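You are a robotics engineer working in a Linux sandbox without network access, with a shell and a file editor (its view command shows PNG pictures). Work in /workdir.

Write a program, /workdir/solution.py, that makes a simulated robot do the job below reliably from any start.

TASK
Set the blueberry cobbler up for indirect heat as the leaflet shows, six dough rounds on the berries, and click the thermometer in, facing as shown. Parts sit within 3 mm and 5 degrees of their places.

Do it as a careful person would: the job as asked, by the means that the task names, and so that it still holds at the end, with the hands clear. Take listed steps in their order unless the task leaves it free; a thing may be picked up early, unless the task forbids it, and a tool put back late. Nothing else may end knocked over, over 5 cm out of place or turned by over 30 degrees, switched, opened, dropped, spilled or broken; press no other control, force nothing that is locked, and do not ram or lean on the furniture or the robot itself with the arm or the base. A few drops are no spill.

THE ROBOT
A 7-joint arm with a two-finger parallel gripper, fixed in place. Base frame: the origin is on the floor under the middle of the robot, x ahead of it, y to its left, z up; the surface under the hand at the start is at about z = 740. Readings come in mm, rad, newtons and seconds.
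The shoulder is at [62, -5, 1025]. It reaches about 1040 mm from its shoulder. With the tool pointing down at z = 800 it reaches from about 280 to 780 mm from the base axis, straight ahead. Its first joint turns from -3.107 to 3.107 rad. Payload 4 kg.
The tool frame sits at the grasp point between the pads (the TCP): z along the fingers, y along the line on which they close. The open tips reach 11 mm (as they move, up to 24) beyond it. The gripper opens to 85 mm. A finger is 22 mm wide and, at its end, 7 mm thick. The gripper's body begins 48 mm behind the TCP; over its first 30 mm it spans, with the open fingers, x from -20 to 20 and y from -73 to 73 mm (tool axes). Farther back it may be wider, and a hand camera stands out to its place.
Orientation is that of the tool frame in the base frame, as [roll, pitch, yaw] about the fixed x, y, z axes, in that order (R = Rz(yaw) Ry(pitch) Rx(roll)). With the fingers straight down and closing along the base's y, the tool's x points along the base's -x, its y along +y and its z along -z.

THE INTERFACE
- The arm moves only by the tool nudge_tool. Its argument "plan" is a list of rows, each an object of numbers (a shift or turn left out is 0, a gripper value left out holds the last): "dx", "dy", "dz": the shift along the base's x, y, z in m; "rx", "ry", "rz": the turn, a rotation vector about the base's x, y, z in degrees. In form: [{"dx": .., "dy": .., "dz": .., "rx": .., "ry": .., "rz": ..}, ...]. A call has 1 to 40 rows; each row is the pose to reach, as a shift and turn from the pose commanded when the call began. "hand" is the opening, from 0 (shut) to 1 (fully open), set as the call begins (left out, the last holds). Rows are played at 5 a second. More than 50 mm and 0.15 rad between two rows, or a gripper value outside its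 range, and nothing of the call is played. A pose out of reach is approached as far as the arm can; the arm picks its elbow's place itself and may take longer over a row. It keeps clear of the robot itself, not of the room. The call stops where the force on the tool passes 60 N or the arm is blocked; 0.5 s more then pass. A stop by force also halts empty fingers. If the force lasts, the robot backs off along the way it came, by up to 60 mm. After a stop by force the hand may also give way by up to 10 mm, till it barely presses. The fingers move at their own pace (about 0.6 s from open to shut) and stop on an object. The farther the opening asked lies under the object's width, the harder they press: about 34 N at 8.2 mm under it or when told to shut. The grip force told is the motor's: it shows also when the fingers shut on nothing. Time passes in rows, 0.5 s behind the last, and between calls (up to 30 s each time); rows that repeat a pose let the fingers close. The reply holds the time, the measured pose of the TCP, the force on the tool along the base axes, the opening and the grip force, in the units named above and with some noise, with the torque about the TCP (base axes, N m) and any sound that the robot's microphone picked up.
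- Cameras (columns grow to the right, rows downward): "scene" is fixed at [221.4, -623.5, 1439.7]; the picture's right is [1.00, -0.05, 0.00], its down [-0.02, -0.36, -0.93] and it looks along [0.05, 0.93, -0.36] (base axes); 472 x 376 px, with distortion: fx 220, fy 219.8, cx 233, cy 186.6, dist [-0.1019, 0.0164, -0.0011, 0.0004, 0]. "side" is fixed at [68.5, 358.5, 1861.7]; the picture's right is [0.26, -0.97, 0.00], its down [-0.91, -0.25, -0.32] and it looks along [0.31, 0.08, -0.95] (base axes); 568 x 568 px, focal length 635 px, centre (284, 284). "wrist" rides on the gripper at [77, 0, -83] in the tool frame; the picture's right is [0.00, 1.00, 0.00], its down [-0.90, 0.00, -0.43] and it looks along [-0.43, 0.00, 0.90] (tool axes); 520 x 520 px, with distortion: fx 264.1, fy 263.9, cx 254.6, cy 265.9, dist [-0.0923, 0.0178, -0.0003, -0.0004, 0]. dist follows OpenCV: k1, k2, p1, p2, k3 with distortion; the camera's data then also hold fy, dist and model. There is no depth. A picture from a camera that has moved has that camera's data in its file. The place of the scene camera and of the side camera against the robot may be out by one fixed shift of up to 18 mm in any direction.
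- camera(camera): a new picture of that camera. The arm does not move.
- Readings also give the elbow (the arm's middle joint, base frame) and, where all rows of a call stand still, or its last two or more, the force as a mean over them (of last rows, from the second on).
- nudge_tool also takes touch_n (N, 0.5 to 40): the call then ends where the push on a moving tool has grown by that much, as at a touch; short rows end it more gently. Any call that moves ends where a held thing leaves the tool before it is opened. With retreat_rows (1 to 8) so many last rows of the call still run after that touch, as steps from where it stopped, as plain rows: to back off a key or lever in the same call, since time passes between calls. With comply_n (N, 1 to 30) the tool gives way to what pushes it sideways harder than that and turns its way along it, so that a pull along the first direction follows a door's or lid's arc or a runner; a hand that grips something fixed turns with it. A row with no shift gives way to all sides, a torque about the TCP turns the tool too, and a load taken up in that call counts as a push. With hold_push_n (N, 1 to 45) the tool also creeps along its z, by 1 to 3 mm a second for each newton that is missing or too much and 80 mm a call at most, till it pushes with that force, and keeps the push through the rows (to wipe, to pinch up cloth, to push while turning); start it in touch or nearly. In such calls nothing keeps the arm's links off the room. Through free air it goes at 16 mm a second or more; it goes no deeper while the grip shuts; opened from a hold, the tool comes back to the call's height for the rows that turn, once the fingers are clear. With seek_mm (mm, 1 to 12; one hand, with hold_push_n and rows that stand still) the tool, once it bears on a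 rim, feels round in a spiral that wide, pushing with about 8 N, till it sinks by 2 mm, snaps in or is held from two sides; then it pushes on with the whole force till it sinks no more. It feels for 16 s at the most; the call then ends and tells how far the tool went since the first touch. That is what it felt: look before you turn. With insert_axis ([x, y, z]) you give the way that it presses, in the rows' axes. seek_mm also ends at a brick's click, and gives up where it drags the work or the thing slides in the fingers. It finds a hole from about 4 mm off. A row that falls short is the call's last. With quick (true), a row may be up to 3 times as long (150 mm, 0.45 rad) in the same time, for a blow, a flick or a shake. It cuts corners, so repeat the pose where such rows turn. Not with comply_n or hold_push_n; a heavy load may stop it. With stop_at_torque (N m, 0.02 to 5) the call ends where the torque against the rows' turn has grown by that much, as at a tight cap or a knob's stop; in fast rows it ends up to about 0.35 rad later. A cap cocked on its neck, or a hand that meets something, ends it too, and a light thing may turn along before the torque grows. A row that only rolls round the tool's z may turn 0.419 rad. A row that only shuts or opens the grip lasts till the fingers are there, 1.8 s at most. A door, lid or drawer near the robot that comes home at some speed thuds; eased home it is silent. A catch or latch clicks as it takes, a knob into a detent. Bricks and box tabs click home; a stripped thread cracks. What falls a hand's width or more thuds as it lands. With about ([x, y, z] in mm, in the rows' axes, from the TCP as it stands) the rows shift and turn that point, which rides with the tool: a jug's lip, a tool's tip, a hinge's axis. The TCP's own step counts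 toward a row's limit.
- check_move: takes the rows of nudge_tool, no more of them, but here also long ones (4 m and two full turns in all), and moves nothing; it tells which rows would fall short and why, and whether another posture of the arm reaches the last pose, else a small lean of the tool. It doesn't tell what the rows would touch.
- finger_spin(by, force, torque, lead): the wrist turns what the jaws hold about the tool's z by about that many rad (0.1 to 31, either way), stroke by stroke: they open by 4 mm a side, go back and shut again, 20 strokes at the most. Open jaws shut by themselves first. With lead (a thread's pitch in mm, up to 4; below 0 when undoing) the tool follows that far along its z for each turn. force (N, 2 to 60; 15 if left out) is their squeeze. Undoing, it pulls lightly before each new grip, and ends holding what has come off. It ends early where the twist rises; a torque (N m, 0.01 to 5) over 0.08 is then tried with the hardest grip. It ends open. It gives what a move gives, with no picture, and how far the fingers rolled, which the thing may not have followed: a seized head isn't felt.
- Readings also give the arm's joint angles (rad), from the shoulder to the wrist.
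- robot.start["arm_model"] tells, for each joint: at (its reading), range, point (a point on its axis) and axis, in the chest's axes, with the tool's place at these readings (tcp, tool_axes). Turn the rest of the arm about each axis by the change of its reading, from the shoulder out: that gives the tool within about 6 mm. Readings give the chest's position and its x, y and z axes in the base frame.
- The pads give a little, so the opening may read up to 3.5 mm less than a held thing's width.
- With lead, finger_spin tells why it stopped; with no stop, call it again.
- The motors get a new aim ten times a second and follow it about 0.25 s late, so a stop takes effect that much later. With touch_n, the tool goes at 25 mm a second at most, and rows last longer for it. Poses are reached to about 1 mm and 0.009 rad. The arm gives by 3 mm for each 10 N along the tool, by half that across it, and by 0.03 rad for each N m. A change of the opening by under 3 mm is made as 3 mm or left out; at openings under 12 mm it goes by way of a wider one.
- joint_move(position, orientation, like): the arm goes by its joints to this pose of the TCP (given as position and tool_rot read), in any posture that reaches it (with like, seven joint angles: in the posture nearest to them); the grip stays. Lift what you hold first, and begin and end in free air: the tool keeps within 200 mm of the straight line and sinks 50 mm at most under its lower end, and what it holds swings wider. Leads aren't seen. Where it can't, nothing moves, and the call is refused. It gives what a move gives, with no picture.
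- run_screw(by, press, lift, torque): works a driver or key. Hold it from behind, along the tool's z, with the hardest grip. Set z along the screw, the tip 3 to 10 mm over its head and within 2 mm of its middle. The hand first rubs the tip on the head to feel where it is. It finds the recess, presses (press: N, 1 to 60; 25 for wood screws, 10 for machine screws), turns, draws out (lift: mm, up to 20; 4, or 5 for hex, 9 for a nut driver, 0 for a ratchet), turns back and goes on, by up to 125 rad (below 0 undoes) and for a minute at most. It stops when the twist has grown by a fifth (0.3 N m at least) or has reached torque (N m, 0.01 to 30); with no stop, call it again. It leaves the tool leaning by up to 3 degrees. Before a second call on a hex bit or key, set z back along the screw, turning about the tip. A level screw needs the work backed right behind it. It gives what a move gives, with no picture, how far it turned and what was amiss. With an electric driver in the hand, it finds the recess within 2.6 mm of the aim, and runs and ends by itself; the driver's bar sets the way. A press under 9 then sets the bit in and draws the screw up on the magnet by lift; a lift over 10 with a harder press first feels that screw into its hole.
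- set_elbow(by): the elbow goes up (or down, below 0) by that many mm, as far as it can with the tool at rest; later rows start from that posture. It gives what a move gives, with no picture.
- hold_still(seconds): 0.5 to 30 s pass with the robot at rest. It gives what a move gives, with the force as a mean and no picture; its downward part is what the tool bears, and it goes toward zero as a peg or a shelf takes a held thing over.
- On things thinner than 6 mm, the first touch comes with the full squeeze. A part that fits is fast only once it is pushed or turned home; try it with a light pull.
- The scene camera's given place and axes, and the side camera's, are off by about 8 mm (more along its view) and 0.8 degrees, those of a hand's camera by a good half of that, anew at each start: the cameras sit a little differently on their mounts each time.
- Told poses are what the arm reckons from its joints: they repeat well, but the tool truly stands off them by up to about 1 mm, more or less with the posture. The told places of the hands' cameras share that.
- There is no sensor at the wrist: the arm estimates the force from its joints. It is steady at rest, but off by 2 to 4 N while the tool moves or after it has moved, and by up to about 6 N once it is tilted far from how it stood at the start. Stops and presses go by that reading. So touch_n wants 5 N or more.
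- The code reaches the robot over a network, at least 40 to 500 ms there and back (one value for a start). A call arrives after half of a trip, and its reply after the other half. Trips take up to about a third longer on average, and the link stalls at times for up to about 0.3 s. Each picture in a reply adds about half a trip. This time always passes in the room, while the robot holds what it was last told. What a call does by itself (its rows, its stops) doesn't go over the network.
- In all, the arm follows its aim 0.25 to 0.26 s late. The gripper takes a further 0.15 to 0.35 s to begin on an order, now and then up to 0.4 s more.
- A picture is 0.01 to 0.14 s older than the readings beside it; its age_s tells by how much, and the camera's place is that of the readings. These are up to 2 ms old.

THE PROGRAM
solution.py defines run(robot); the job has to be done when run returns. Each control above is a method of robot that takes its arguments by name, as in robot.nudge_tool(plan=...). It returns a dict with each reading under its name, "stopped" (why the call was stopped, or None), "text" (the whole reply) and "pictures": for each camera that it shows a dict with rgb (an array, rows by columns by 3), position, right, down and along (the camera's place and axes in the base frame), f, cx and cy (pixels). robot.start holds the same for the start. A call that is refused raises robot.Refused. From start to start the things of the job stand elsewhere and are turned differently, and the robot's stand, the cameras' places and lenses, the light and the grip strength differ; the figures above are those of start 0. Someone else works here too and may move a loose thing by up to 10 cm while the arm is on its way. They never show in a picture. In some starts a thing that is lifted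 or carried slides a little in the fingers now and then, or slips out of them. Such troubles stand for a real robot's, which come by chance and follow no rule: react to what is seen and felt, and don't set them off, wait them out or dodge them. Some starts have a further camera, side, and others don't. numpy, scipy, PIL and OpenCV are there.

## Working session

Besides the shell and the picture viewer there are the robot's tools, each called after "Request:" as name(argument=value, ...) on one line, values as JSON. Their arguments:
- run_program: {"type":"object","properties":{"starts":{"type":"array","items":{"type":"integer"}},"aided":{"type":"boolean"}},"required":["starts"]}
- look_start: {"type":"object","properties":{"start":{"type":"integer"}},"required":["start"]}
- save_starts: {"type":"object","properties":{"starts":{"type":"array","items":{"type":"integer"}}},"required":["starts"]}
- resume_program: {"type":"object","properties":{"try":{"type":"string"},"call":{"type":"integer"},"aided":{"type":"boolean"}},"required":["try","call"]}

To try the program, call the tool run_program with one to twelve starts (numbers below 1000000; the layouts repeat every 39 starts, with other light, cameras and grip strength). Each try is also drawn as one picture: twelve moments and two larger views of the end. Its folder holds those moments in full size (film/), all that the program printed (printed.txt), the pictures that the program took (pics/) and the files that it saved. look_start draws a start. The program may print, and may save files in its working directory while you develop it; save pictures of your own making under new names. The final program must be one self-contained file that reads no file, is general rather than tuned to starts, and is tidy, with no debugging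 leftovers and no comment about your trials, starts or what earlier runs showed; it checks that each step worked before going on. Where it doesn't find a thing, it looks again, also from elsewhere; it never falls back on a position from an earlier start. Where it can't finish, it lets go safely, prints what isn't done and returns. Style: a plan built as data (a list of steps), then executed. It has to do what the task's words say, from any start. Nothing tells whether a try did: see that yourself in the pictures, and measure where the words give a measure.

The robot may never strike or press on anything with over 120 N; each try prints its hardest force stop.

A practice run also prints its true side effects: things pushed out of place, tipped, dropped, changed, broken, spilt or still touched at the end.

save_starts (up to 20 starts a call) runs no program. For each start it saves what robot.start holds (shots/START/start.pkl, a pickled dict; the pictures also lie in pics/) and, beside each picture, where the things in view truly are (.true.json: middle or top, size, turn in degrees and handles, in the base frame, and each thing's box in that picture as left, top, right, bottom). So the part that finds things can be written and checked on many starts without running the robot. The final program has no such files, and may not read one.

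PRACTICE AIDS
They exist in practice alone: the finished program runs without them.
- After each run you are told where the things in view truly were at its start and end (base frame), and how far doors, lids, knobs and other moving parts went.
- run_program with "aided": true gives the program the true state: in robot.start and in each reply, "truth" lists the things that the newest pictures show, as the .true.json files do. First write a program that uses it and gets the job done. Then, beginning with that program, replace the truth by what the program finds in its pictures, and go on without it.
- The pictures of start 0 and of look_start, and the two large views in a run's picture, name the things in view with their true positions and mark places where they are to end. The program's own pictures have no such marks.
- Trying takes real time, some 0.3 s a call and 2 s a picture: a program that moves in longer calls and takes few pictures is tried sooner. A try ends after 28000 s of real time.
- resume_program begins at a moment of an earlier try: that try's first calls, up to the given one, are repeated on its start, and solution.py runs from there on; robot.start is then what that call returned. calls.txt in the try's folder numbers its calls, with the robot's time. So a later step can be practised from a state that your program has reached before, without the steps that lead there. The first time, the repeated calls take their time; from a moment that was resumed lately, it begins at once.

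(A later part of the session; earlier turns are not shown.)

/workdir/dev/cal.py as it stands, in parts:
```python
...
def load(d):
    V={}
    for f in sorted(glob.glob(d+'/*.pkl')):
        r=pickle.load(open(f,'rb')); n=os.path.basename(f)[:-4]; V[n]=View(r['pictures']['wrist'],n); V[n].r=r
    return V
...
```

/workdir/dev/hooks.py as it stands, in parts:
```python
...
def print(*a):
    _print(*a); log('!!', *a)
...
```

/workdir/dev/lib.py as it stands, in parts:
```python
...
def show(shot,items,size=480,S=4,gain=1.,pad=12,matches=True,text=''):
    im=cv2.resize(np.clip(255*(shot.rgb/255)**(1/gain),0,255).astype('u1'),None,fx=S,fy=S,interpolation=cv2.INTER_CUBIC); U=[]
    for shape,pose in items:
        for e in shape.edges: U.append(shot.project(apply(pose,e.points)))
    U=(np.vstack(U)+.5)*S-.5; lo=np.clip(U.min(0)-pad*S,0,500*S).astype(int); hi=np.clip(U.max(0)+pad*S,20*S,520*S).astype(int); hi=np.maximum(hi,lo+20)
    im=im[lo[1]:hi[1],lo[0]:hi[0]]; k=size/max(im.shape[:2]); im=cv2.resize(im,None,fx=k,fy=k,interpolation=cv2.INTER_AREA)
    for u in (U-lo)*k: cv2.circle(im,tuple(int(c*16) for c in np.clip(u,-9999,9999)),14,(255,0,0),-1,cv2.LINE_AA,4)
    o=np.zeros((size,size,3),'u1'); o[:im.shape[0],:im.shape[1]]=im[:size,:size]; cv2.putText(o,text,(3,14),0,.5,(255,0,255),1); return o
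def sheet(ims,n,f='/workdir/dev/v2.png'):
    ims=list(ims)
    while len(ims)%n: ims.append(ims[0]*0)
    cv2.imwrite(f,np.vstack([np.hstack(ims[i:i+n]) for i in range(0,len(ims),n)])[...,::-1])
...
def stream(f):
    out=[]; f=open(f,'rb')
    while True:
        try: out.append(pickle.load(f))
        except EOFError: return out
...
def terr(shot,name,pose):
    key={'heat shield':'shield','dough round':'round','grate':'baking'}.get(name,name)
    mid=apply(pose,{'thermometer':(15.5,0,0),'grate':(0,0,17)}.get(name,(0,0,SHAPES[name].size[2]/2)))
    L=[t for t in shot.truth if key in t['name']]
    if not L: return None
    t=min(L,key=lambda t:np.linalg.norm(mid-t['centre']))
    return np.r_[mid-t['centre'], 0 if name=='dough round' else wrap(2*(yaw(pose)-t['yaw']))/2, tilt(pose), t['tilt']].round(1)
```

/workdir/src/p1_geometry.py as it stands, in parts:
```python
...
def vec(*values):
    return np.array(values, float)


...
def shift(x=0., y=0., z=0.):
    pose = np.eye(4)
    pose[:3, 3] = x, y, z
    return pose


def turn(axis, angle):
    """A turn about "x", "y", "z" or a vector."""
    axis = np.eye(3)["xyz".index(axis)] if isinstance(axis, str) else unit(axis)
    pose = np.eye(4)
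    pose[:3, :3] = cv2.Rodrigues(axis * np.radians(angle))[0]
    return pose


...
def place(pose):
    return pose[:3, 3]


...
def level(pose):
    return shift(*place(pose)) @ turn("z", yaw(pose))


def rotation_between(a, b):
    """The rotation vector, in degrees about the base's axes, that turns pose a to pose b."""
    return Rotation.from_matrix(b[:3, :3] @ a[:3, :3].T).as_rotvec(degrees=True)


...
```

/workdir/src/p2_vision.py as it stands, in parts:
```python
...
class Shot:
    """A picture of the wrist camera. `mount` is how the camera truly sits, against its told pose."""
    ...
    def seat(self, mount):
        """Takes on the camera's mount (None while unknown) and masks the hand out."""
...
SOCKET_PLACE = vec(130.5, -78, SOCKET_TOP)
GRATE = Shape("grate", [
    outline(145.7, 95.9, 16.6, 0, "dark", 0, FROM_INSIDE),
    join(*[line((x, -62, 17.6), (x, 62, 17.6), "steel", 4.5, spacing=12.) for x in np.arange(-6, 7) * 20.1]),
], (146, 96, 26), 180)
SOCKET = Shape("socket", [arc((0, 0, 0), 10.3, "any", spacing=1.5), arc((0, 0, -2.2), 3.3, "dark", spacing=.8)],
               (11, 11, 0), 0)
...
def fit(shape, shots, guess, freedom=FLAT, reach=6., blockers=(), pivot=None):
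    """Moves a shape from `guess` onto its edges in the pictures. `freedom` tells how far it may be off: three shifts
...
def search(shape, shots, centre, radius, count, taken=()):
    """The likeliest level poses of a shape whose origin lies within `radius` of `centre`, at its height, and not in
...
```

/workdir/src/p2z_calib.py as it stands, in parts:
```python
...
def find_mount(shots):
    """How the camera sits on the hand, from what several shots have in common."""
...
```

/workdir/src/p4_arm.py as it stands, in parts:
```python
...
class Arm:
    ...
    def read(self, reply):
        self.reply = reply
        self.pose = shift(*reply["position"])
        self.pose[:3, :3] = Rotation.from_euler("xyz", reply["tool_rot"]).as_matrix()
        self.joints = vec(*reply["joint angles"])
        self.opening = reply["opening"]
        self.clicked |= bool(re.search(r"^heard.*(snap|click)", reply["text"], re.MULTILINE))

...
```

```bash
cd /workdir; cat src/p7_job.py
```

```text
# ---------------------------------------------------------------------------------------------------- handling

class NoGrip(Trouble):
    pass


# In the tool's frame, `taken` is the held thing's pose as the fingers shut, `offset` its pose after lasting slips, and
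# `sag` how it hangs from there till it is set down. `origin` is where it lay.
Hold = namedtuple("Hold", "thing grip taken offset sag origin")
STACK = vec(-14, 0, 0)
BEARERS = {TRIVET.name: SHIELD_PART, DISH.name: TRIVET_PART, ROUND.name: DISH_PART}
STANDING_HEIGHT = 45.


def cheapest(candidates, cost):
    """The three cheapest candidates that are possible at all, each after its cost."""
    priced = sorted(((cost(candidate), candidate) for candidate in candidates), key=itemgetter(0))
    return [pair for pair in priced[:3] if pair[0] < np.inf]


def ways(start, goal, hold):
    """Ways for the tool to bring a held thing over the goal: first those that keep it level, low ones first."""
    tool = inverse(hold.offset)
    spin = heading((goal @ tool)[:3, 1]) - heading((start @ tool)[:3, 1])
    righted = turn("z", -spin) @ goal
    righted[:3, 3] = place(start)
    if gap(start, righted)[1] < 30:
        start = righted
    height = max(start[2, 3], goal[2, 3])
    inward = unit((SHOULDER - (place(start) + place(goal)) / 2) * (1, 1, 0))
    timings = (0, 1), (.4, 1), (0, .6), (.3, .7)
    for extra, bow, total, (begin, end) in product((0, 20, 45, 80), (0, 60, -50, 130), both_ways(spin), timings):
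        way = []
        for share in np.linspace(0, 1, 25):
            turned = np.clip((share - begin) / (end - begin), 0, 1)
            pose = turn("z", total * turned) @ blend(start, righted, turned)
            pose[:3, 3] = place(start) + share * (place(goal) - place(start) + 4 * (1 - share) * bow * inward)
            pose[2, 3] = height + extra
            way.append(pose @ tool)
        yield way
    for extra in (20, 60, 110, 170, 230):
        ends = [joints_for(raised(pose @ tool, height + extra - pose[2, 3])) for pose in (start, goal)]
        way = [tool_at(joints) for joints in np.linspace(*ends, 25)]
        log("  by joints", extra, max(tilt(pose @ hold.offset) for pose in way))  #dev
        if hold.thing.small or max(tilt(pose @ hold.offset) for pose in way) < 15:
            yield way


class Job(Bench):
    def __init__(self, robot):
        super().__init__(robot)
        self.hold = None
        self.standing = None
        self.dial_up = False

    def choose(self, thing, grips, goals, limit=np.inf):
        """The easiest and roomiest grip and goal between which the thing can be carried; a goal that is tipped up
        counts against itself. The thing's pose is turned to suit the grip."""
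        solids, options = self.solids(thing), []
        starts = [thing.pose @ spin for spin in thing.spins()]
        for grip in grips:
            taking = cheapest(starts, lambda start: risk(start @ grip.tool, grip.enter, solids)
                              + gap(start @ grip.tool, self.arm.pose)[1] / 1500)
            leaving = taking and cheapest(goals, lambda goal: risk(goal @ grip.tool, grip.leave, solids)
                                          + max(goal[2, 0], 0))
            for (first, start), (last, goal) in product(taking, leaving):
                wrist = abs(joints_for(start @ grip.tool) - joints_for(goal @ grip.tool))[4:].sum()
                options.append((grip.cost + first + last + wrist / 30, grip, start, goal))
        for cost, grip, start, goal in sorted(options, key=itemgetter(0))[:25]:
            taken = inverse(grip.tool)
            hold = Hold(thing, grip, taken, taken, np.eye(4), start)
            if cost < limit and self.way_to(shift(z=20) @ goal, hold, shift(z=40) @ start @ grip.tool, 7.):
                thing.pose = start
                log("  grip", thing.name, "lean", round(tilt(grip.tool @ turn("x", 180))), (grip.cost, cost - grip.cost))  #dev
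                return grip, goal
        raise NoGrip(f"there is no way to take the {thing.name}")

    def close_on(self, thing, grip):
        """From just above a thing, goes down round it and shuts the fingers."""
        tool = thing.pose @ grip.tool
        self.arm.go(backed(tool, 32))
        self.arm.follow([tool], 40, touch_n=8)
        if gap(self.arm.pose, tool)[0] > 3:
            self.arm.go(backed(self.arm.pose, 50))
            raise Trouble(f"the fingers met something on the way to the {thing.name}")
        self.arm.set_opening(grip.shut)
        x, _, z = place(inverse(self.arm.pose) @ tool)
        taken = shift(x, 0, z) @ inverse(grip.tool)
        self.hold = Hold(thing, grip, taken, taken, np.eye(4), thing.pose)
        log("  shut", self.arm.opening, self.arm.reply["gripper_force"], self.arm.reply["wrist_force"], place(self.arm.pose) - place(tool))  #dev
        self.feel_hold()

    def hover(self, thing, grip):
        if abs(self.arm.opening - grip.enter) > 2:
            self.arm.set_opening(grip.enter)
        self.travel(backed(thing.pose @ grip.tool, 50))

    def take(self, thing, grips, goals, limit=np.inf):
        """Lifts a thing in a grip that suits one of the goals, and returns that goal."""
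        shots = self.locate(thing)
        dev_truth("top", thing)  #dev
        grip, goal = self.choose(thing, grips, goals, limit)
        self.hover(thing, grip)
        shot = self.arm.shoot()
        near = fit(thing.part.shape, [shot], thing.pose, vec(10, 10, 3, 3, 3, 5))
        log("  near", near.support, gap(near.pose, thing.pose))  #dev
        if near.support < thing.part.sure - .15 or gap(near.pose, thing.pose)[0] > (8 if thing.small else 4):
            raise Trouble(f"the {thing.name} isn't where it was")
        before = thing.pose
        if thing.small:
            thing.pose = self.sight(thing, [shot, *shots], thing.pose).pose
        dev_truth("near", thing)  #dev
        if gap(before, thing.pose)[1] > 5 or risk(thing.pose @ grip.tool, grip.enter, self.solids(thing)) == np.inf:
            grip, goal = self.choose(thing, grips, goals, limit)
            self.hover(thing, grip)
        self.close_on(thing, grip)
        self.arm.follow([shift(z=40) @ self.arm.pose], 60)
        self.see_hold()
        return goal

    def feel_hold(self):
        thing, grip, _, offset, sag, _ = self.hold
        thing.pose = self.arm.pose @ sag @ offset
        if not grip.reads[0] < self.arm.opening < grip.reads[1] or self.arm.reply["gripper_force"] < .7:
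            log("  lost", self.arm.opening, self.arm.reply["gripper_force"])  #dev
            self.release()
            raise Trouble(f"the {thing.name} isn't in the fingers")

    def see_hold(self):
        """Checks that the thing is still held, and measures how it has sagged, slid and pitched in the fingers."""
        self.feel_hold()
        thing, taken, offset = self.hold.thing, self.hold.taken, self.hold.offset
        if thing.part.slipping is None:
            return None
        shape, guesses, freedom, notice = thing.part.slipping
        shot, most = self.arm.shoot(), thing.part.sure - .25
        pinch = taken if thing.small else shift(z=fingertip(self.arm.opening) - 8)
        pivot, rest = self.arm.pose @ pinch, inverse(pinch) @ taken
        for guess in [np.eye(4), inverse(pinch) @ offset @ inverse(rest), *guesses]:
            seen = fit(shape, [shot], pivot @ guess @ rest, freedom, 5. if thing.small else 8., pivot=pivot)
            slip = inverse(pivot) @ seen.pose @ inverse(rest)
            step = np.r_[place(slip), rotation_between(np.eye(4), slip)]
            moved = (abs(step) > notice).any()
            worth = seen.support - .12 * moved - .002 * abs(step).sum()
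            if worth > most:
                most = worth
                slid = pinch @ twist(step * moved * (notice < NEVER)) @ rest
                self.hold = self.hold._replace(offset=slid, sag=pinch @ slip @ rest @ inverse(slid))
                thing.pose = seen.pose
                dev_seen = seen.support, moved, step[:3], step[3:]  #dev
        dev_hold(self, taken, locals().get("dev_seen"))  #dev
        return shot

    def way_to(self, goal, hold, tool, least=0.):
        """The first way from this pose of the tool that the arm can follow with room to spare, or else the roomiest."""
        solids = self.solids(hold.thing)
        points = np.vstack([apply(hold.sag @ hold.offset, surface(hold.thing.part.solids, 20)),
                            hand_points(max(hold.grip.shut, hold.grip.reads[0]))])
        best, most = None, least
        for way in ways(tool @ hold.offset, goal, hold):
            slack = max(min(0, ease(way[0]), ease(way[-1])) - .03, -.25)
            if any(ease(pose) < slack for pose in way):
                continue
            if abs(np.diff([joints_for(pose) for pose in way], axis=0)).max() > 1:
                continue
            room = clearances(swept(way, points), solids, 20.).min()
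            if room > most:
                best, most = way, room
            if room > 13:
                break
        log("  way", most)  #dev
        return best

    def carry(self, goal):
        """Brings the held thing to a pose in free air, and looks at how it sits there."""
        for _ in range(3):
            way = self.way_to(goal, self.hold, self.arm.pose)
            if way is None:
                break
            if all(gap(self.arm.pose, leg[-1])[0] < .5 or self.arm.follow(leg)
                   for leg in (way[:1], way[1:], [goal @ inverse(self.hold.offset)])):
                return self.see_hold()
            if "left" not in (self.arm.reply["stopped"] or ""):
                break
            self.see_hold()
        raise Trouble(f"the {self.hold.thing.name} couldn't be carried")

    def line_up(self, tool):
        """Brings the tool exactly to a pose close by."""
        for _ in range(2):
            if max(gap(self.arm.pose, tool)) > .4:
                self.arm.follow([tool], 60)

    def first_touch(self, goal):
        """The tool's pose at which the lowest edge of the held thing, as it hangs, is at its place in the goal."""
        thing, _, _, offset, sag, _ = self.hold
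        tool = goal @ inverse(offset)
        hanging = tool @ sag @ offset
        lowest = -np.sign(hanging[2, :3]) * (abs(hanging[2, :3]) > .02) * (*thing.part.solids[0].half[:2], 0)
        return shift(*apply(goal, lowest) - apply(hanging, lowest)) @ tool

    def lower(self, goal):
        """Sets the held thing down on its lowest edge and lets it settle about that. A round that proves to have slid
        is moved over."""
        thing = self.hold.thing
        for _ in range(3):
            touch, rest = self.first_touch(goal), goal @ inverse(self.hold.offset)
            self.line_up(shift(z=8) @ touch)
            self.arm.follow([touch, rest, shift(z=-1 if thing.small else -2) @ rest], 40, touch_n=10)
            self.feel_hold()
            log("  lowered", place(touch) - place(rest), place(self.arm.pose) - place(rest), self.arm.reply["wrist_force"][2], self.arm.opening, self.arm.reply["gripper_force"])  #dev
            if thing.part is not ROUND_PART:
                break
            seen = fit(HELD_ROUND, [self.arm.shoot()], goal, FLAT * NO_SPIN, 12.)
            slide = (place(seen.pose) - place(goal)) @ np.cross(self.arm.pose[:3, 1], UP)
            log("  #%d down" % DEV["n"], seen.support, slide, true_of(thing, goal))  #dev
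            if seen.support < .35 or abs(slide) < 2:
                break
            self.hold = self.hold._replace(offset=inverse(self.arm.pose) @ seen.pose)
            self.arm.follow([shift(z=6) @ self.arm.pose], 40)

    def release(self):
        (thing, grip, _, offset, *_), self.hold = self.hold, None
        thing.pose = self.arm.pose @ offset
        self.arm.set_opening(max(grip.leave, self.arm.opening + 3))
        clear = backed(self.arm.pose, 25)
        self.arm.go(clear, raised(clear, 35), speed=100)

    def put(self, goal):
        self.carry(shift(z=20) @ self.first_touch(goal) @ self.hold.offset)
        self.lower(goal)
        self.release()

    def move(self, thing, goals):
        self.put(self.take(thing, thing.part.grips, goals))

    def let_go(self):
        """After trouble: puts back what is still held, or else sets it down where it is."""
        with suppress(Trouble):
            if self.hold is not None:
                self.feel_hold()
                self.put(self.hold.origin)
        if self.hold is not None:
            self.arm.follow([shift(z=self.table + 5 - self.hold.thing.pose[2, 3]) @ self.arm.pose], 40, touch_n=8)
            with suppress(Trouble):
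                self.release()

    # ------------------------------------------------------------------------------------------------ the stack

    def places_of(self, thing):
        """Where a thing belongs: going by the grate, and going by the part that bears it."""
        by_grate = self.grate.pose @ shift(*STACK + (*thing.spot, thing.part.levels[-1]))
        if thing.name not in BEARERS:
            return by_grate, by_grate
        bearer, = self.all_of(BEARERS[thing.name])
        by_bearer = level(bearer.turned_like(by_grate)) @ shift(*thing.spot)
        by_bearer[2, 3] = by_grate[2, 3]
        return by_grate, by_bearer

    def inspect(self):
        """Measures the grate and what is on top of it from straight above, and returns the things that are seen."""
        stacked = [thing for thing in self.things if thing.spot is not None]
        covers = [(thing.pose, (92, 64, 50)) for thing in stacked if thing.part is DISH_PART]
        centre = apply(self.grate.pose, STACK + GRATE_TOP * UP)
        shot = self.view(centre, 300, wrap(yaw(self.front()) + 90 - bearing(centre)))
        frame = GRATE._replace(edges=GRATE.edges[:1]) if stacked else GRATE
        grate = fit(frame, [shot], self.grate.pose, FLAT, 5., covers)
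        log("  grate", grate.support, gap(grate.pose, self.grate.pose))  #dev
        if grate.support < GRATE_PART.sure:
            grate = best_fit(frame, [shot], search(frame, [shot], place(self.grate.pose), 120, 3))
            if grate.support < GRATE_PART.sure + .2:
                raise Trouble("the grate doesn't show clearly")
        self.grate.pose = level(Thing(GRATE_PART, grate.pose).turned_like(self.grate.pose))
        seen, highest = [], max((thing.part.levels[-1] for thing in stacked), default=0)
        for thing in stacked:
            if thing.part.levels[-1] < highest and thing.part is not DISH_PART:
                continue
            guess = shift(z=self.table + thing.part.levels[-1] - thing.pose[2, 3]) @ level(thing.pose)
            sighting = fit(ROUND, [shot], guess, FLAT * NO_SPIN) if thing.small else self.sight(thing, [shot], guess)
            if sighting.support > thing.part.sure - .1:
                thing.pose = sighting.pose
                seen.append(thing)
            dev_inspect(self, thing, sighting)  #dev
        return seen

    def miss(self, thing):
        """How far a thing is off its places at worst; the dish is judged where the rounds will lie."""
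        points = list(product((-56, 56), (-28, 28), [0])) if thing.part is DISH_PART else [(0, 0, 0)]
        misses = []
        for goal in self.places_of(thing):
            pose = thing.turned_like(goal)
            if abs(pose[2, 3] - goal[2, 3]) > 4 or gap(pose, goal)[1] > 4 and not thing.small:
                return np.inf
            misses.append(np.linalg.norm((apply(pose, points) - apply(goal, points))[:, :2], axis=1).max())
        return max(misses)

    def stack(self, part, spot=(0, 0)):
        """Puts a part in its place on the grate, and corrects it till it is seen to sit well."""
        thing = next((thing for thing in self.all_of(part) if thing.spot == spot), None)
        if thing is None:
            thing = max((thing for thing in self.all_of(part) if thing.spot is None), key=self.elbow_room)
            thing.spot = spot
        trim = np.zeros(3)
        for limit in (2.2, 2.3, 2.5, 2.7):
            goal = blend(*self.places_of(thing), .6)
            self.move(thing, [shift(*trim) @ goal @ spin for spin in thing.spins()])
            if thing in self.inspect():
                if self.miss(thing) < limit:
                    return
                if self.miss(thing) < 4:
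                    trim[:2] += (place(blend(*self.places_of(thing), .6)) - place(thing.pose))[:2] / 2
        raise Trouble(f"the {thing.name} doesn't come to sit in its place")

    def elbow_room(self, thing):
        others = [solid for other in self.things if other is not thing and other.part is not BOARD_PART
                  for solid in other.solids()]
        return clearances(thing.top(), others, 100.).min()

    # ------------------------------------------------------------------------------------------------ the thermometer

    def lay_aside(self, thing):
        """Lays the thermometer flat on a free part of the table, turned so that it can be taken to stand it up."""
        solids = self.solids(thing)
        centre = vec(*place(self.grate.pose)[:2], self.table + thing.part.levels[0])
        spots = [centre + (x, y, 0) for x in range(-560, 561, 35) for y in range(-560, 561, 35)]
        spots = [spot for spot in spots if cv2.pointPolygonTest(self.area, tuple(spot[:2]), True) > 35]
        spots.sort(key=lambda spot: abs(np.linalg.norm(spot - SHOULDER) - 650) / 20 - clearances(spot, solids[1:], 80.).min())
        poses = [shift(*spot) @ turn("z", bearing(spot) + angle) for spot in spots[:24] for angle in range(-90, 91, 30)]
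        body, grip = surface(thing.part.solids, 12), STANDING_GRIPS[0]
        poses = [pose for pose in poses if clearances(apply(pose, body), solids[1:]).min() > 10]
        poses.sort(key=lambda pose: risk(pose @ grip.tool, grip.enter, solids))
        goals = [shift(z=23 * sine(angle)) @ pose @ turn("y", -angle) for pose in poses[:14] for angle in (0, 12, 24)]
        if not goals:
            raise Trouble("there is no free place for the thermometer")
        self.move(thing, goals)

    def clear_parts(self):
        """Takes the thermometer away where it leans on a part that is to be lifted."""
        thing, = self.all_of(THERMOMETER_PART)
        parts = [solid for other in self.things if other.part.grips and not other.small for solid in other.solids()]
        if tilt(thing.pose) > 15 and clearances(surface(thing.solids(), 8), parts).min() < 8:
            self.lay_aside(thing)

    def in_socket(self, angle):
        """The thermometer standing loosely in the socket, its top side facing this way from the grate's x."""
        return self.grate.pose @ shift(*SOCKET_PLACE + STANDING_HEIGHT * UP) @ turn("z", angle) @ UPRIGHT

    def turn_to_front(self, standing):
        """The easiest way to turn the standing thermometer's dial to the front: how easy, the grip and the turn."""
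        spin = yaw(self.grate.pose) + (-90 if self.dial_up else 90) - heading(standing[:3, 2])
        options = []
        for grip, total in product(FACE_GRIPS, both_ways(spin)):
            poses = [about(place(standing), turn("z", angle)) @ standing for angle in np.linspace(0, total, 19)]
            slack = min(.3, ease(backed(standing @ grip.tool, 50)), *(ease(pose @ grip.tool) for pose in poses))
            options.append((slack - grip.cost / 2 - abs(total) / 2000, grip, poses))
        return max(options, key=itemgetter(0))

    def standing_goals(self):
        return [pose for pose in map(self.in_socket, range(0, 360, 10)) if self.turn_to_front(pose)[0] > -.15]

    def stand_thermometer(self, thing):
        """Takes the lying thermometer by its rim and stands its peg in the socket, and returns how it stands."""
        goals = self.standing_goals()
        try:
            goal = self.take(thing, STANDING_GRIPS, goals, 2.5)
        except NoGrip:
            self.lay_aside(thing)
            goal = self.take(thing, STANDING_GRIPS, goals)
        shot = self.carry(shift(z=24) @ goal)
        self.dial_up = shows_print(shot, thing.pose)
        if self.turn_to_front(goal)[0] < -.15:
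            raise Trouble("the thermometer's other side is up")
        expected = self.grate.pose @ shift(*SOCKET_PLACE)
        socket = fit(SOCKET, [shot], expected, vec(2, 2, .01, .01, .01, .01))
        log("  socket", socket.support, place(socket.pose) - place(expected), self.dial_up)  #dev
        if socket.support > .5:
            goal = shift(*place(socket.pose) - place(expected)) @ goal
        for aside in (0, 0, 3, -3, 6, -6):
            aim = goal @ shift(z=aside) @ inverse(self.hold.offset)
            self.line_up(shift(z=15) @ aim)
            if not self.arm.follow([aim], 12, touch_n=7) and self.arm.pose[2, 3] < aim[2, 3] + 7.5:
                log("  touch", place(self.arm.pose) - place(aim))  #dev
                spiral = [shift(.7 * sine(angle), .7 * sine(angle + 90), 5 - angle / 120) for angle in range(0, 721, 60)]
                self.arm.follow([step @ aim for step in spiral] + [shift(z=-1) @ aim], 10)
                log("  worked in", place(self.arm.pose) - place(aim), self.arm.reply["wrist_force"])  #dev
            self.see_hold()
            tip = apply(thing.pose, (55, 0, 0)) - apply(goal, (STANDING_HEIGHT, 0, 0))
            log("  tip", tip, tilt(thing.pose @ inverse(UPRIGHT)))  #dev
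            if np.hypot(*tip[:2]) < 6 and tip[2] < -7 and tilt(thing.pose @ inverse(UPRIGHT)) < 12:
                self.release()
                return goal
            self.arm.go(shift(z=20) @ self.arm.pose, speed=60)
            self.see_hold()
        raise Trouble("the thermometer doesn't go into the socket")

    def press(self, depth, force):
        """Pushes down step by step till it clicks, by `depth` and with `force` at most."""
        floor = self.arm.pose[2, 3] - depth
        for _ in range(30):
            if self.arm.clicked:
                self.arm.nudge([shift(z=-1.5) @ self.arm.pose] * 2)
                return
            self.arm.nudge([shift(z=-2) @ self.arm.pose] * 2)
            log("  press", self.arm.pose[2, 3] - self.table, self.arm.reply["wrist_force"])  #dev
            if self.arm.reply["stopped"] or self.arm.reply["wrist_force"][2] > force or self.arm.pose[2, 3] < floor:
                return

    def poke(self, grip):
        """Presses on the standing thermometer with the shut fingers."""
        self.arm.set_opening(0)
        on_top = shift(z=16) @ self.standing @ grip.tool
        self.travel(shift(z=25) @ on_top)
        if not self.arm.follow([shift(z=-10) @ on_top], 20, touch_n=8):
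            self.press(14, 52)
        self.arm.go(shift(z=60) @ self.arm.pose)

    def click_in(self):
        """Stands the thermometer in the socket, turns its dial to the front and presses it home."""
        thing, = self.all_of(THERMOMETER_PART)
        if self.standing is None:
            self.standing = self.stand_thermometer(thing)
            self.arm.clicked = False
        thing.pose = self.standing
        _, grip, poses = self.turn_to_front(self.standing)
        self.hover(thing, grip)
        try:
            self.close_on(thing, grip)
        except Trouble:
            thing.pose = shift(*place(self.standing))
            self.locate(thing)
            self.standing = None
            raise
        self.arm.go(*[pose @ grip.tool for pose in poses])
        self.standing = poses[-1]
        self.press(11, 36)
        self.release()
        thing.pose = self.standing
        if not self.arm.clicked:
            self.poke(grip)
        if not self.arm.clicked:
            raise Trouble("the thermometer doesn't click in")

    def look_over(self):
        """Checks the finished stack, and puts right a dough round that has been pushed aside."""
        seen = self.inspect()
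        for thing in self.all_of(ROUND_PART):
            if thing not in seen or self.miss(thing) > 2.8:
                self.stack(ROUND_PART, thing.spot)
```

```bash
cd /workdir; cat dev/lib.py dev/hooks.py dev/ed.py build.py; grep -h "^grate\|far view" runs/031_start{5,6,8,9,10,11,12,13}/log.txt
```

```text
import pickle,glob,sys,time,os
exec(''.join(open(f).read() for f in sorted(glob.glob('/workdir/src/p[12]*.py'))))
np.set_printoptions(precision=2,suppress=True,linewidth=200)
def oldmount(x): return twist(np.r_[x[:3],np.degrees(x[3:]/100)])
def dataset(f,mount=None):
    d=pickle.load(open(f,'rb')); S={k:Shot(v['pic'],85.2,mount) for k,v in d.items()}; T={}
    for v in d.values():
        for t in v['truth']: T[(t['name'],tuple(t['centre']))]=t
    return S,list(T.values())
FILES=sorted(glob.glob('/workdir/runs/01[45]_*/data.pkl'))
def tr(T,n): return [t for t in T if n in t['name']]
def tpose(t,z=740): return shift(*t['centre'][:2],z)@turn('z',t['yaw'])
def show(shot,items,size=480,S=4,gain=1.,pad=12,matches=True,text=''):
    im=cv2.resize(np.clip(255*(shot.rgb/255)**(1/gain),0,255).astype('u1'),None,fx=S,fy=S,interpolation=cv2.INTER_CUBIC); U=[]
    for shape,pose in items:
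        for e in shape.edges: U.append(shot.project(apply(pose,e.points)))
    U=(np.vstack(U)+.5)*S-.5; lo=np.clip(U.min(0)-pad*S,0,500*S).astype(int); hi=np.clip(U.max(0)+pad*S,20*S,520*S).astype(int); hi=np.maximum(hi,lo+20)
    im=im[lo[1]:hi[1],lo[0]:hi[0]]; k=size/max(im.shape[:2]); im=cv2.resize(im,None,fx=k,fy=k,interpolation=cv2.INTER_AREA)
    for u in (U-lo)*k: cv2.circle(im,tuple(int(c*16) for c in np.clip(u,-9999,9999)),14,(255,0,0),-1,cv2.LINE_AA,4)
    o=np.zeros((size,size,3),'u1'); o[:im.shape[0],:im.shape[1]]=im[:size,:size]; cv2.putText(o,text,(3,14),0,.5,(255,0,255),1); return o
def sheet(ims,n,f='/workdir/dev/v2.png'):
    ims=list(ims)
    while len(ims)%n: ims.append(ims[0]*0)
    cv2.imwrite(f,np.vstack([np.hstack(ims[i:i+n]) for i in range(0,len(ims),n)])[...,::-1])
_M={}
def calibrated(f):
    p='/workdir/dev/mounts.pkl'; M=pickle.load(open(p,'rb')) if os.path.exists(p) else {}
    if f not in M:
        S,T=dataset(f); M[f]=find_mount([s for k,s in S.items() if k[0] in 'gz' or k in ('s0','s1','s2','start')]); pickle.dump(M,open(p,'wb'))
    return dataset(f,M[f])
def stream(f):
    out=[]; f=open(f,'rb')
    while True:
        try: out.append(pickle.load(f))
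        except EOFError: return out
def shots_of(run):
    D=stream(f'/workdir/runs/{run}/shots.pkl'); mount=D[-1]['mount']; S={}
    for d in D:
        pic=dict(d['pic']); pic['rgb']=cv2.imdecode(pic['rgb'],1)
        s=Shot(pic,d['opening'],mount); s.truth=d['truth']; s.arm=d['tool']; s.t=d['t']; S[d['n']]=s
    return S
SHAPES={s.name:s for s in (GRATE,SHIELD,TRIVET,DISH,ROUND,THERMOMETER)}
def terr(shot,name,pose):
    key={'heat shield':'shield','dough round':'round','grate':'baking'}.get(name,name)
    mid=apply(pose,{'thermometer':(15.5,0,0),'grate':(0,0,17)}.get(name,(0,0,SHAPES[name].size[2]/2)))
    L=[t for t in shot.truth if key in t['name']]
    if not L: return None
    t=min(L,key=lambda t:np.linalg.norm(mid-t['centre']))
    return np.r_[mid-t['centre'], 0 if name=='dough round' else wrap(2*(yaw(pose)-t['yaw']))/2, tilt(pose), t['tilt']].round(1)


# ---- dev hooks
import pickle, time, os
np.set_printoptions(precision=1, suppress=True, linewidth=250)
DEV = dict(n=0, truth=[], arm=None, log=None)
RESUME = None
def fmt(v):
    if isinstance(v, (float, np.floating)): return '%.2f' % v
    if isinstance(v, (tuple, list)): return '(' + ' '.join(fmt(x) for x in v) + ')'
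    return str(v)
def log(*a):
    if DEV['log'] is None: DEV['log'] = open('log.txt', 'a')
    DEV['log'].write(' '.join(fmt(x) for x in a) + '\n'); DEV['log'].flush()
_print = print
def print(*a):
    _print(*a); log('!!', *a)
def dev_shot(arm, reply, shot):
    DEV['n'] += 1; DEV['truth'] = reply.get('truth') or []
    pic = dict(reply['pictures']['wrist']); pic['rgb'] = cv2.imencode('.png', pic['rgb'])[1]
    with open('shots.pkl', 'ab') as f: pickle.dump(dict(n=DEV['n'], pic=pic, opening=arm.opening, mount=arm.mount, truth=DEV['truth'], tool=arm.pose, t=arm.reply['time_s']), f)
def dev_nudge(arm, poses, options):
    if arm.reply['elbow'][2] < 1080 and gap(poses[0], poses[-1])[0] > 30: log('    elbow', arm.reply['elbow'], arm.joints)
    r = arm.reply; heard = [l for l in r['text'].splitlines() if l.startswith('heard')]
    if r['stopped'] or heard or 'out of reach' in r['text']:
        log('    nudge', r['time_s'], str(r['stopped'])[:50], heard, 'reach!' * ('out of reach' in r['text']), gap(arm.pose, poses[-1]), r['wrist_force'], r['opening'], r['gripper_force'])
def true_of(thing, pose):
    key = {'heat shield': 'shield', 'dough round': 'round', 'grate': 'baking', 'block': 'stand'}.get(thing.name, thing.name)
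    mid = apply(pose, {'thermometer': (15.5, 0, 0), 'leaflet': (0, 96, 132), 'grate': (0, 0, 17)}.get(thing.name, (0, 0, thing.part.shape.size[2] / 2)))
    L = [t for t in DEV['truth'] if key in t['name']]
    if not L: return ''
    t = min(L, key=lambda t: np.linalg.norm(mid - t['centre']))
    return 'err %s yaw %.1f truetilt %s' % (mid - t['centre'], 0 if thing.name == 'dough round' else wrap(2 * (yaw(pose) - t['yaw'] - 90 * (thing.name == 'thermometer'))) / 2, t['tilt'])
def dev_truth(tag, thing):
    log('  #%d' % DEV['n'], tag, thing.name, place(thing.pose), 'tilt %.1f' % tilt(thing.pose), true_of(thing, thing.pose))
def dev_seek(thing, sightings):
    log('    seek', thing.name, sorted([s.support for s in sightings])[::-1][:6])
def dev_hold(job, before, seen):
    h = job.hold
    log('  #%d' % DEV['n'], 'hold', seen, job.arm.opening, job.arm.reply['gripper_force'], true_of(h.thing, h.thing.pose))
    with open('holds.pkl', 'ab') as f: pickle.dump(dict(n=DEV['n'], kind='hold', name=h.thing.name, expected=job.arm.pose @ before, seen=h.thing.pose), f)
def dev_extra(job, kind):
    job.arm.shoot(); h = job.hold
    log('  #%d' % DEV['n'], kind, true_of(h.thing, job.arm.pose @ h.offset))
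    with open('holds.pkl', 'ab') as f: pickle.dump(dict(n=DEV['n'], kind=kind, name=h.thing.name, expected=job.arm.pose @ h.offset, grate=job.grate.pose), f)
def dev_inspect(job, thing, sighting):
    DEV.setdefault('seen', {}); key = (thing.name, thing.spot); m = job.miss(thing)
    if abs(DEV['seen'].get(key, -9) - m) < .5 and sighting.support > thing.part.sure: return
    DEV['seen'][key] = m
    log('  #%d' % DEV['n'], 'sits', thing.name, thing.spot, sighting.support, 'miss', job.miss(thing), (place(thing.pose) - place(job.places_of(thing)[0]))[:2], true_of(thing, sighting.pose))
PARTS = {p.shape.name: p for p in (GRATE_PART, SHIELD_PART, TRIVET_PART, DISH_PART, ROUND_PART, THERMOMETER_PART, BOARD_PART, BLOCK_PART, LEAFLET_PART)}
def dev_step(job, step):
    log('==', step and step.aim, 't', job.arm.reply['time_s'])
    state = dict(aim=step and step.aim, t=job.arm.reply['time_s'], mount=job.arm.mount, table=job.table, area=job.area, walls=[tuple(w) for w in job.walls], things=[(t.name, t.pose, t.spot) for t in job.things])
    with open('states.pkl', 'ab') as f: pickle.dump(state, f)
def dev_start(job, plan):
    if RESUME is None: return plan
    s = pickle.loads(RESUME); job.arm.mount = s['mount']; job.table = s['table']; job.area = s['area']; job.walls = [Solid(*w) for w in s['walls']]
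    for n, pose, spot in s['things']:
        t = Thing(PARTS[n], pose); t.spot = spot; job.things.append(t)
    job.grate = job.things[0]
    return plan[[p.aim for p in plan].index(s['aim']):]
def sub(p, old, new, end=None):
    s=open(p).read()
    if end is not None:
        i=s.index(old); j=s.index(end,i) if end else len(s); s=s[:i]+new+s[j:]
    else:
        assert old in s, old; s=s.replace(old,new)
    open(p,'w').write(s)
P1,P2,PC,P3,P4,P5,P6,P7,P8=sorted(__import__('glob').glob('/workdir/src/p*.py'))
HK='/workdir/dev/hooks.py'
"""build.py [final] | [resume RUN AIM-PART]"""
import glob, sys, pickle
src = ''.join(open(f).read() for f in sorted(glob.glob('/workdir/src/p*.py')))
if 'final' in sys.argv:
    src = ''.join(l for l in src.splitlines(True) if not l.rstrip().endswith('#dev'))
else:
    src += open('/workdir/dev/hooks.py').read()
    if 'resume' in sys.argv:
        f = open(f'/workdir/runs/{sys.argv[2]}/states.pkl', 'rb')
        while True:
            s = pickle.load(f)
            if sys.argv[3] in s['aim']: break
        src += 'RESUME = %r\n' % pickle.dumps(s)
        calls = [l.split() for l in open(f'/workdir/runs/{sys.argv[2]}/calls.txt')]
        print(s['aim'], s['t'], [c for c in calls if abs(float(c[1]) - s['t']) < 1])
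if 'exp' in sys.argv: src += open(sys.argv[sys.argv.index('exp') + 1]).read()
compile(src, 'solution.py', 'exec')
open('/workdir/solution.py', 'w').write(src)
far view 45 1.00
grate [505.6 402.8 741. ] 89.60 0.97 (0.25 0.82) 9
far view 15 0.99
far view 45 0.46
far view -15 0.97
grate [ 603.6 -130.4  739.8] 45.03 0.76 (0.23 0.25) 11
far view 15 1.00
far view -15 0.97
grate [ 603.6 -130.5  739.7] 44.98 0.76 (0.27 0.27) 10
far view 15 1.00
far view -15 0.96
grate [ 603.8 -130.4  740. ] 45.02 0.76 (0.27 0.21) 10
far view 15 0.99
far view -15 0.97
grate [ 603.8 -130.4  740.1] 44.98 0.75 (0.29 0.25) 10
far view 15 1.00
far view -15 0.97
grate [ 603.7 -130.5  739.3] 44.95 0.75 (0.28 0.22) 10
far view 15 0.99
far view -15 0.97
grate [ 603.7 -130.5  739.5] 45.02 0.76 (0.32 0.21) 10
far view 45 0.99
grate [551.7 449.3 729.7] 88.67 0.49 (0.21 0.19) 9
far view 45 0.99
grate [551.9 449.3 729.8] 88.65 0.48 (0.26 0.23) 9
far view 45 0.99
grate [551.6 449.4 729.9] 88.66 0.50 (0.21 0.32) 9
far view 45 0.99
grate [549.3 430.7 723.8] 88.43 0.43 (0.21 0.18) 9
far view 45 0.99
grate [551.6 449.2 730.2] 88.70 0.50 (0.23 0.19) 9
far view 45 1.00
grate [551.7 449.2 730.3] 88.59 0.49 (0.23 0.19) 9
far view -15 0.46
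far view 15 0.99
grate [586.5 384.3 739.7] 95.57 0.96 (0.24 0.81) 10
far view 45 1.00
grate [519.4 435.2 739.7] 90.05 0.74 (0.32 0.20) 9
far view 45 1.00
grate [519.5 435.2 739.5] 90.04 0.75 (0.38 0.22) 9
far view -15 1.00
grate [ 592.1 -449.2  740.1] 0.85 0.95 (0.24 0.81) 9
far view 45 1.00
grate [497.7 361.5 739.3] 86.75 0.93 (0.27 0.88) 9
far view -45 0.99
grate [ 538.3 -450.1  739.8] 177.34 0.95 (0.82 0.31) 9
```

```bash
cd /workdir; cat > dev/t30.py <<'EOF'
exec(open('/workdir/dev/lib.py').read())
for run in ('031_start6','031_start8','031_start10'):
    D=stream(f'/workdir/runs/{run}/shots.pkl')
    print(run,len(D))
    for d in D[:3]:
        print([ (t['name'],t['centre'],t['yaw']) for t in d['truth'] if 'baking' in t['name']])
    for d in D[:22]:
        if d['mount'] is not None: print(d['n'],place(d['mount']),rotation_between(np.eye(4),d['mount']))
    ims=[cv2.resize(cv2.imdecode(d['pic']['rgb'],1),(320,320),interpolation=cv2.INTER_AREA) for d in D[:10]]
    sheet(ims,5,f'/workdir/dev/v_{run}.png')
EOF
python3 dev/t30.py
```

```text
031_start6 61
[('iron baking grate', [612.0, -138.0, 757.0], -135.0)]
[('iron baking grate', [612.0, -138.0, 757.0], -135.0)]
[('iron baking grate', [612.0, -138.0, 757.0], -135.0)]
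031_start8 54
[('iron baking grate', [545.0, 455.0, 757.0], -91.0)]
[('iron baking grate', [545.0, 455.0, 757.0], -91.0)]
[('iron baking grate', [545.0, 455.0, 757.0], -91.0)]
031_start10 108
[('iron baking grate', [530.0, 435.0, 757.0], -90.0)]
[('iron baking grate', [530.0, 435.0, 757.0], -90.0)]
[('iron baking grate', [530.0, 435.0, 757.0], -90.0)]
19 [ 1.77 -5.68 -1.33] [ 0.35  0.21 -0.03]
20 [ 1.77 -5.68 -1.33] [ 0.35  0.21 -0.03]
21 [ 1.77 -5.68 -1.33] [ 0.35  0.21 -0.03]
22 [ 1.77 -5.68 -1.33] [ 0.35  0.21 -0.03]
```

View /workdir/dev/v_031_start8.png

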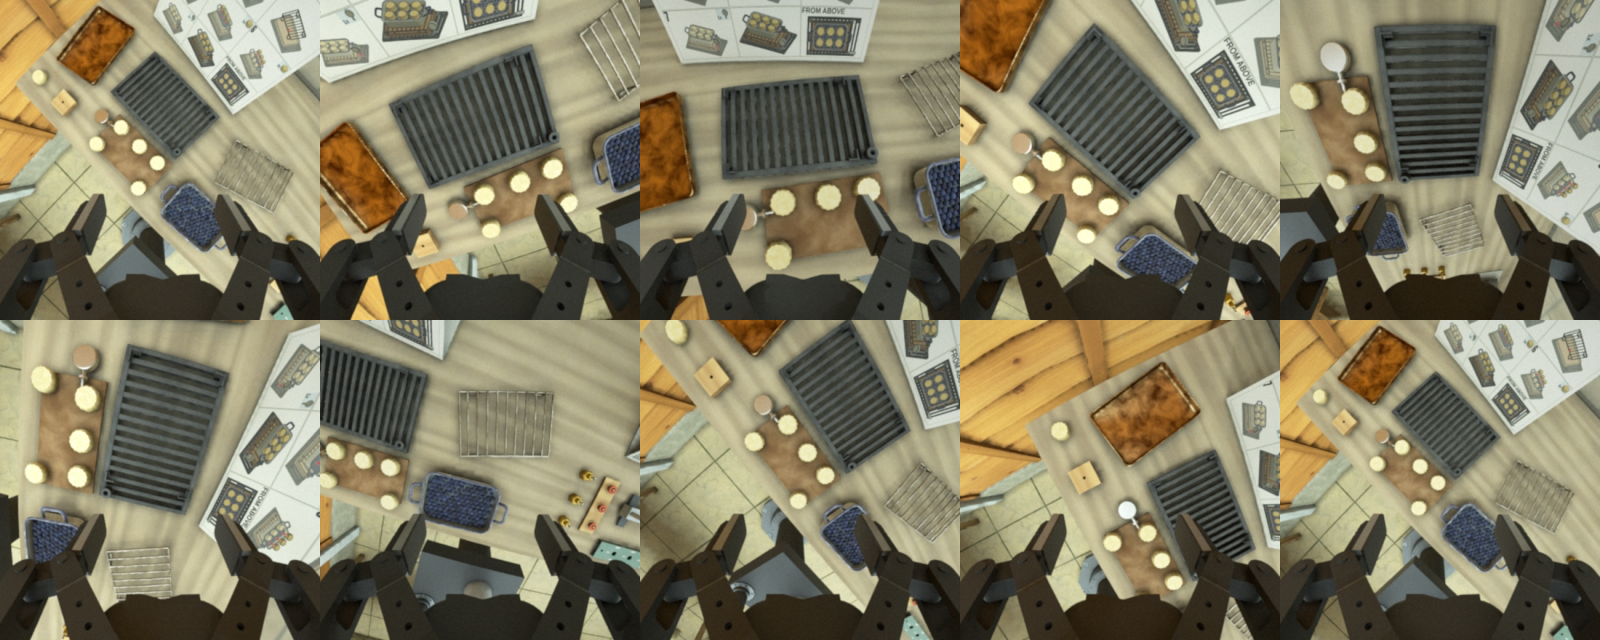

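```bash
cd /workdir; ls runs | tr '\n' ' '; python3 - <<'EOF'
import json,glob
Z=set()
for f in glob.glob('/workdir/shots/*/pics/*scene*.true.json')+glob.glob('/workdir/shots/*/*scene*.true.json'):
    d=json.load(open(f))
    L=d if isinstance(d,list) else d.get('things',d)
    for t in L:
        if 'baking' in t['name']: Z.add(t.get('centre',t.get('middle'))[2])
print(Z)
EOF
cat > dev/t31.py <<'EOF'
exec(open('/workdir/dev/lib.py').read())
exec(open('/workdir/src/p3_room.py').read())
import re
for run in sys.argv[1:]:
    log=open(f'/workdir/runs/{run}/log.txt').read()
    m=re.search(r'^grate \[(.*?)\] (\S+) \S+ \(.*?\) (\d+)',log,re.M)
    n=int(m.group(3)); D=stream(f'/workdir/runs/{run}/shots.pkl')[:n]
    S=[]
    for d in D:
        pic=dict(d['pic']); pic['rgb']=cv2.imdecode(pic['rgb'],1); s=Shot(pic,d['opening'],None); s.truth=d['truth']; S.append(s)
    t0=time.time(); mount=find_mount(S)
    for s in S: s.seat(mount)
    close=S[-8:-3]; c=vec(*map(float,m.group(1).split()))
    t1=time.time()
    G=[p for dz in (-15,0,15) for p in search(GRATE,close,vec(c[0],c[1],740+dz),50,3)]
    F=[fit(GRATE,close,g,vec(30,30,10,.01,.01,15)) for g in G]
    b=max(F,key=lambda s:s.support)
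    ends=[level(b.pose)@turn('z',a) for a in (0,180)]
    so=[fit(SOCKET, close, end @ shift(*SOCKET_PLACE), vec(1, 1, .1, .01, .01, .01), 3.).support for end in ends]
    print(run,place(mount),rotation_between(np.eye(4),mount),np.array([f.support for f in F]),terr(close[0],'grate',b.pose)[:4],np.array(so),round(t1-t0,1),round(time.time()-t1,1))
EOF
python3 dev/t31.py 031_start6 031_start8 031_start10 031_start5 031_start9
```

```text
002_start1 004_start0 005_start0 006_start15 007_start15 008_start7 009_start20 009_start4 010_start32 011_start15 012_start15 013_start15 014_start0 014_start3 015_start40 015_start41 015_start43 015_start44 015_start45 015_start46 015_start47 015_start48 015_start49 015_start50 015_start51 015_start52 016_start0 017_start0 018_start0 019_start15 019_start3 020_start1 020_start20 020_start3 020_start35 021_start35 022_start2 022_start20 022_start3 022_start34 022_start35 022_start36 023_start35 024_start35 025_start35 026_start35 027_start2 028_start1 029_start1 030_start1 031_start10 031_start11 031_start12 031_start13 031_start5 031_start6 031_start8 031_start9 {757.0}
031_start6 [ 2.5  -4.9  -4.79] [0.22 0.07 0.17] [0.37 0.5  0.41 0.77 0.95 0.55 0.95 0.76 0.69] [-0.7 -0.1 -0.1 -0. ] [0.28 0.86] 1.4 0.8
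031_start8 [-2.16 -0.27 -5.71] [ 0.36 -0.29 -0.14] [0.43 0.38 0.42 0.72 0.72 0.62 0.86 0.72 0.34] [-1.1 -1.2  0.3 -0.3] [0.22 0.79] 1.0 0.8
031_start10 [ 1.7  -5.82 -1.56] [ 0.33  0.19 -0.06] [0.47 0.36 0.37 0.95 0.74 0.74 0.95 0.74 0.69] [ 0.5  0.2 -0.3  0. ] [0.27 0.82] 0.9 0.8
031_start5 [ 4.    4.55 -1.48] [ 0.46 -0.37  0.16] [0.5  0.46 0.46 0.97 0.78 0.76 0.97 0.76 0.32] [ 0.6  0.8  1.  -0.4] [0.25 0.82] 0.9 0.8
031_start9 [-3.42  0.86 -0.14] [-0.09 -0.1  -0.08] [0.46 0.47 0.45 0.96 0.77 0.76 0.96 0.69 0.75] [-0.5  0.3 -0.3  0.6] [0.24 0.81] 1.0 0.8
```

```bash
cd /workdir; cat >> dev/t31.py <<'EOF'
    for g,f in zip(G,F): print(terr(close[0],'grate',g)[:4],terr(close[0],'grate',f.pose)[:4],round(f.support,2))
    f=b
    for k in range(3):
        f=fit(GRATE,close,f.pose,vec(30,30,10,.01,.01,15)); print(terr(close[0],'grate',f.pose)[:4],f.support)
    sheet([show(s,[(GRATE,b.pose),(SOCKET,ends[np.argmax(so)]@shift(*SOCKET_PLACE))],size=520,gain=1.5) for s in close],3)
EOF
python3 dev/t31.py 031_start8
```

```text
031_start8 [-2.16 -0.27 -5.71] [ 0.36 -0.29 -0.14] [0.43 0.38 0.42 0.72 0.72 0.62 0.86 0.72 0.34] [-1.1 -1.2  0.3 -0.3] [0.22 0.79] 1.0 0.8
[  6.   -3.4 -15.   -0.5] [  5.   -3.2 -16.   -0.5] 0.43
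[ -9.   -3.4 -15.    1.3] [ -6.5  -3.  -15.9  -0.4] 0.38
[  6.  -24.4 -15.   -0.5] [  4.4 -24.3 -16.3  -0.6] 0.42
[ 6.  -0.4  0.  -0.5] [ 8.5 -1.4  0.1 -0.3] 0.72
[-9.  -0.4  0.  -0.5] [-12.1  -0.9   0.2  -0.3] 0.72
[-27.   -0.4   0.   -2.2] [-21.4  -0.7   0.3  -0.2] 0.62
[ 3.  -0.4 15.  -0.5] [-1.1 -1.2  0.3 -0.3] 0.86
[-15.   -0.4  15.   -0.5] [-12.1  -0.9   0.2  -0.3] 0.72
[ 3.  17.6 15.  -0.5] [ 0.7 17.5  5.8 -0.4] 0.34
[-1.1 -1.2  0.3 -0.3] 0.8597404293138593
[-1.1 -1.2  0.3 -0.3] 0.8597433767841883
[-1.1 -1.2  0.3 -0.3] 0.8597313810035561
```

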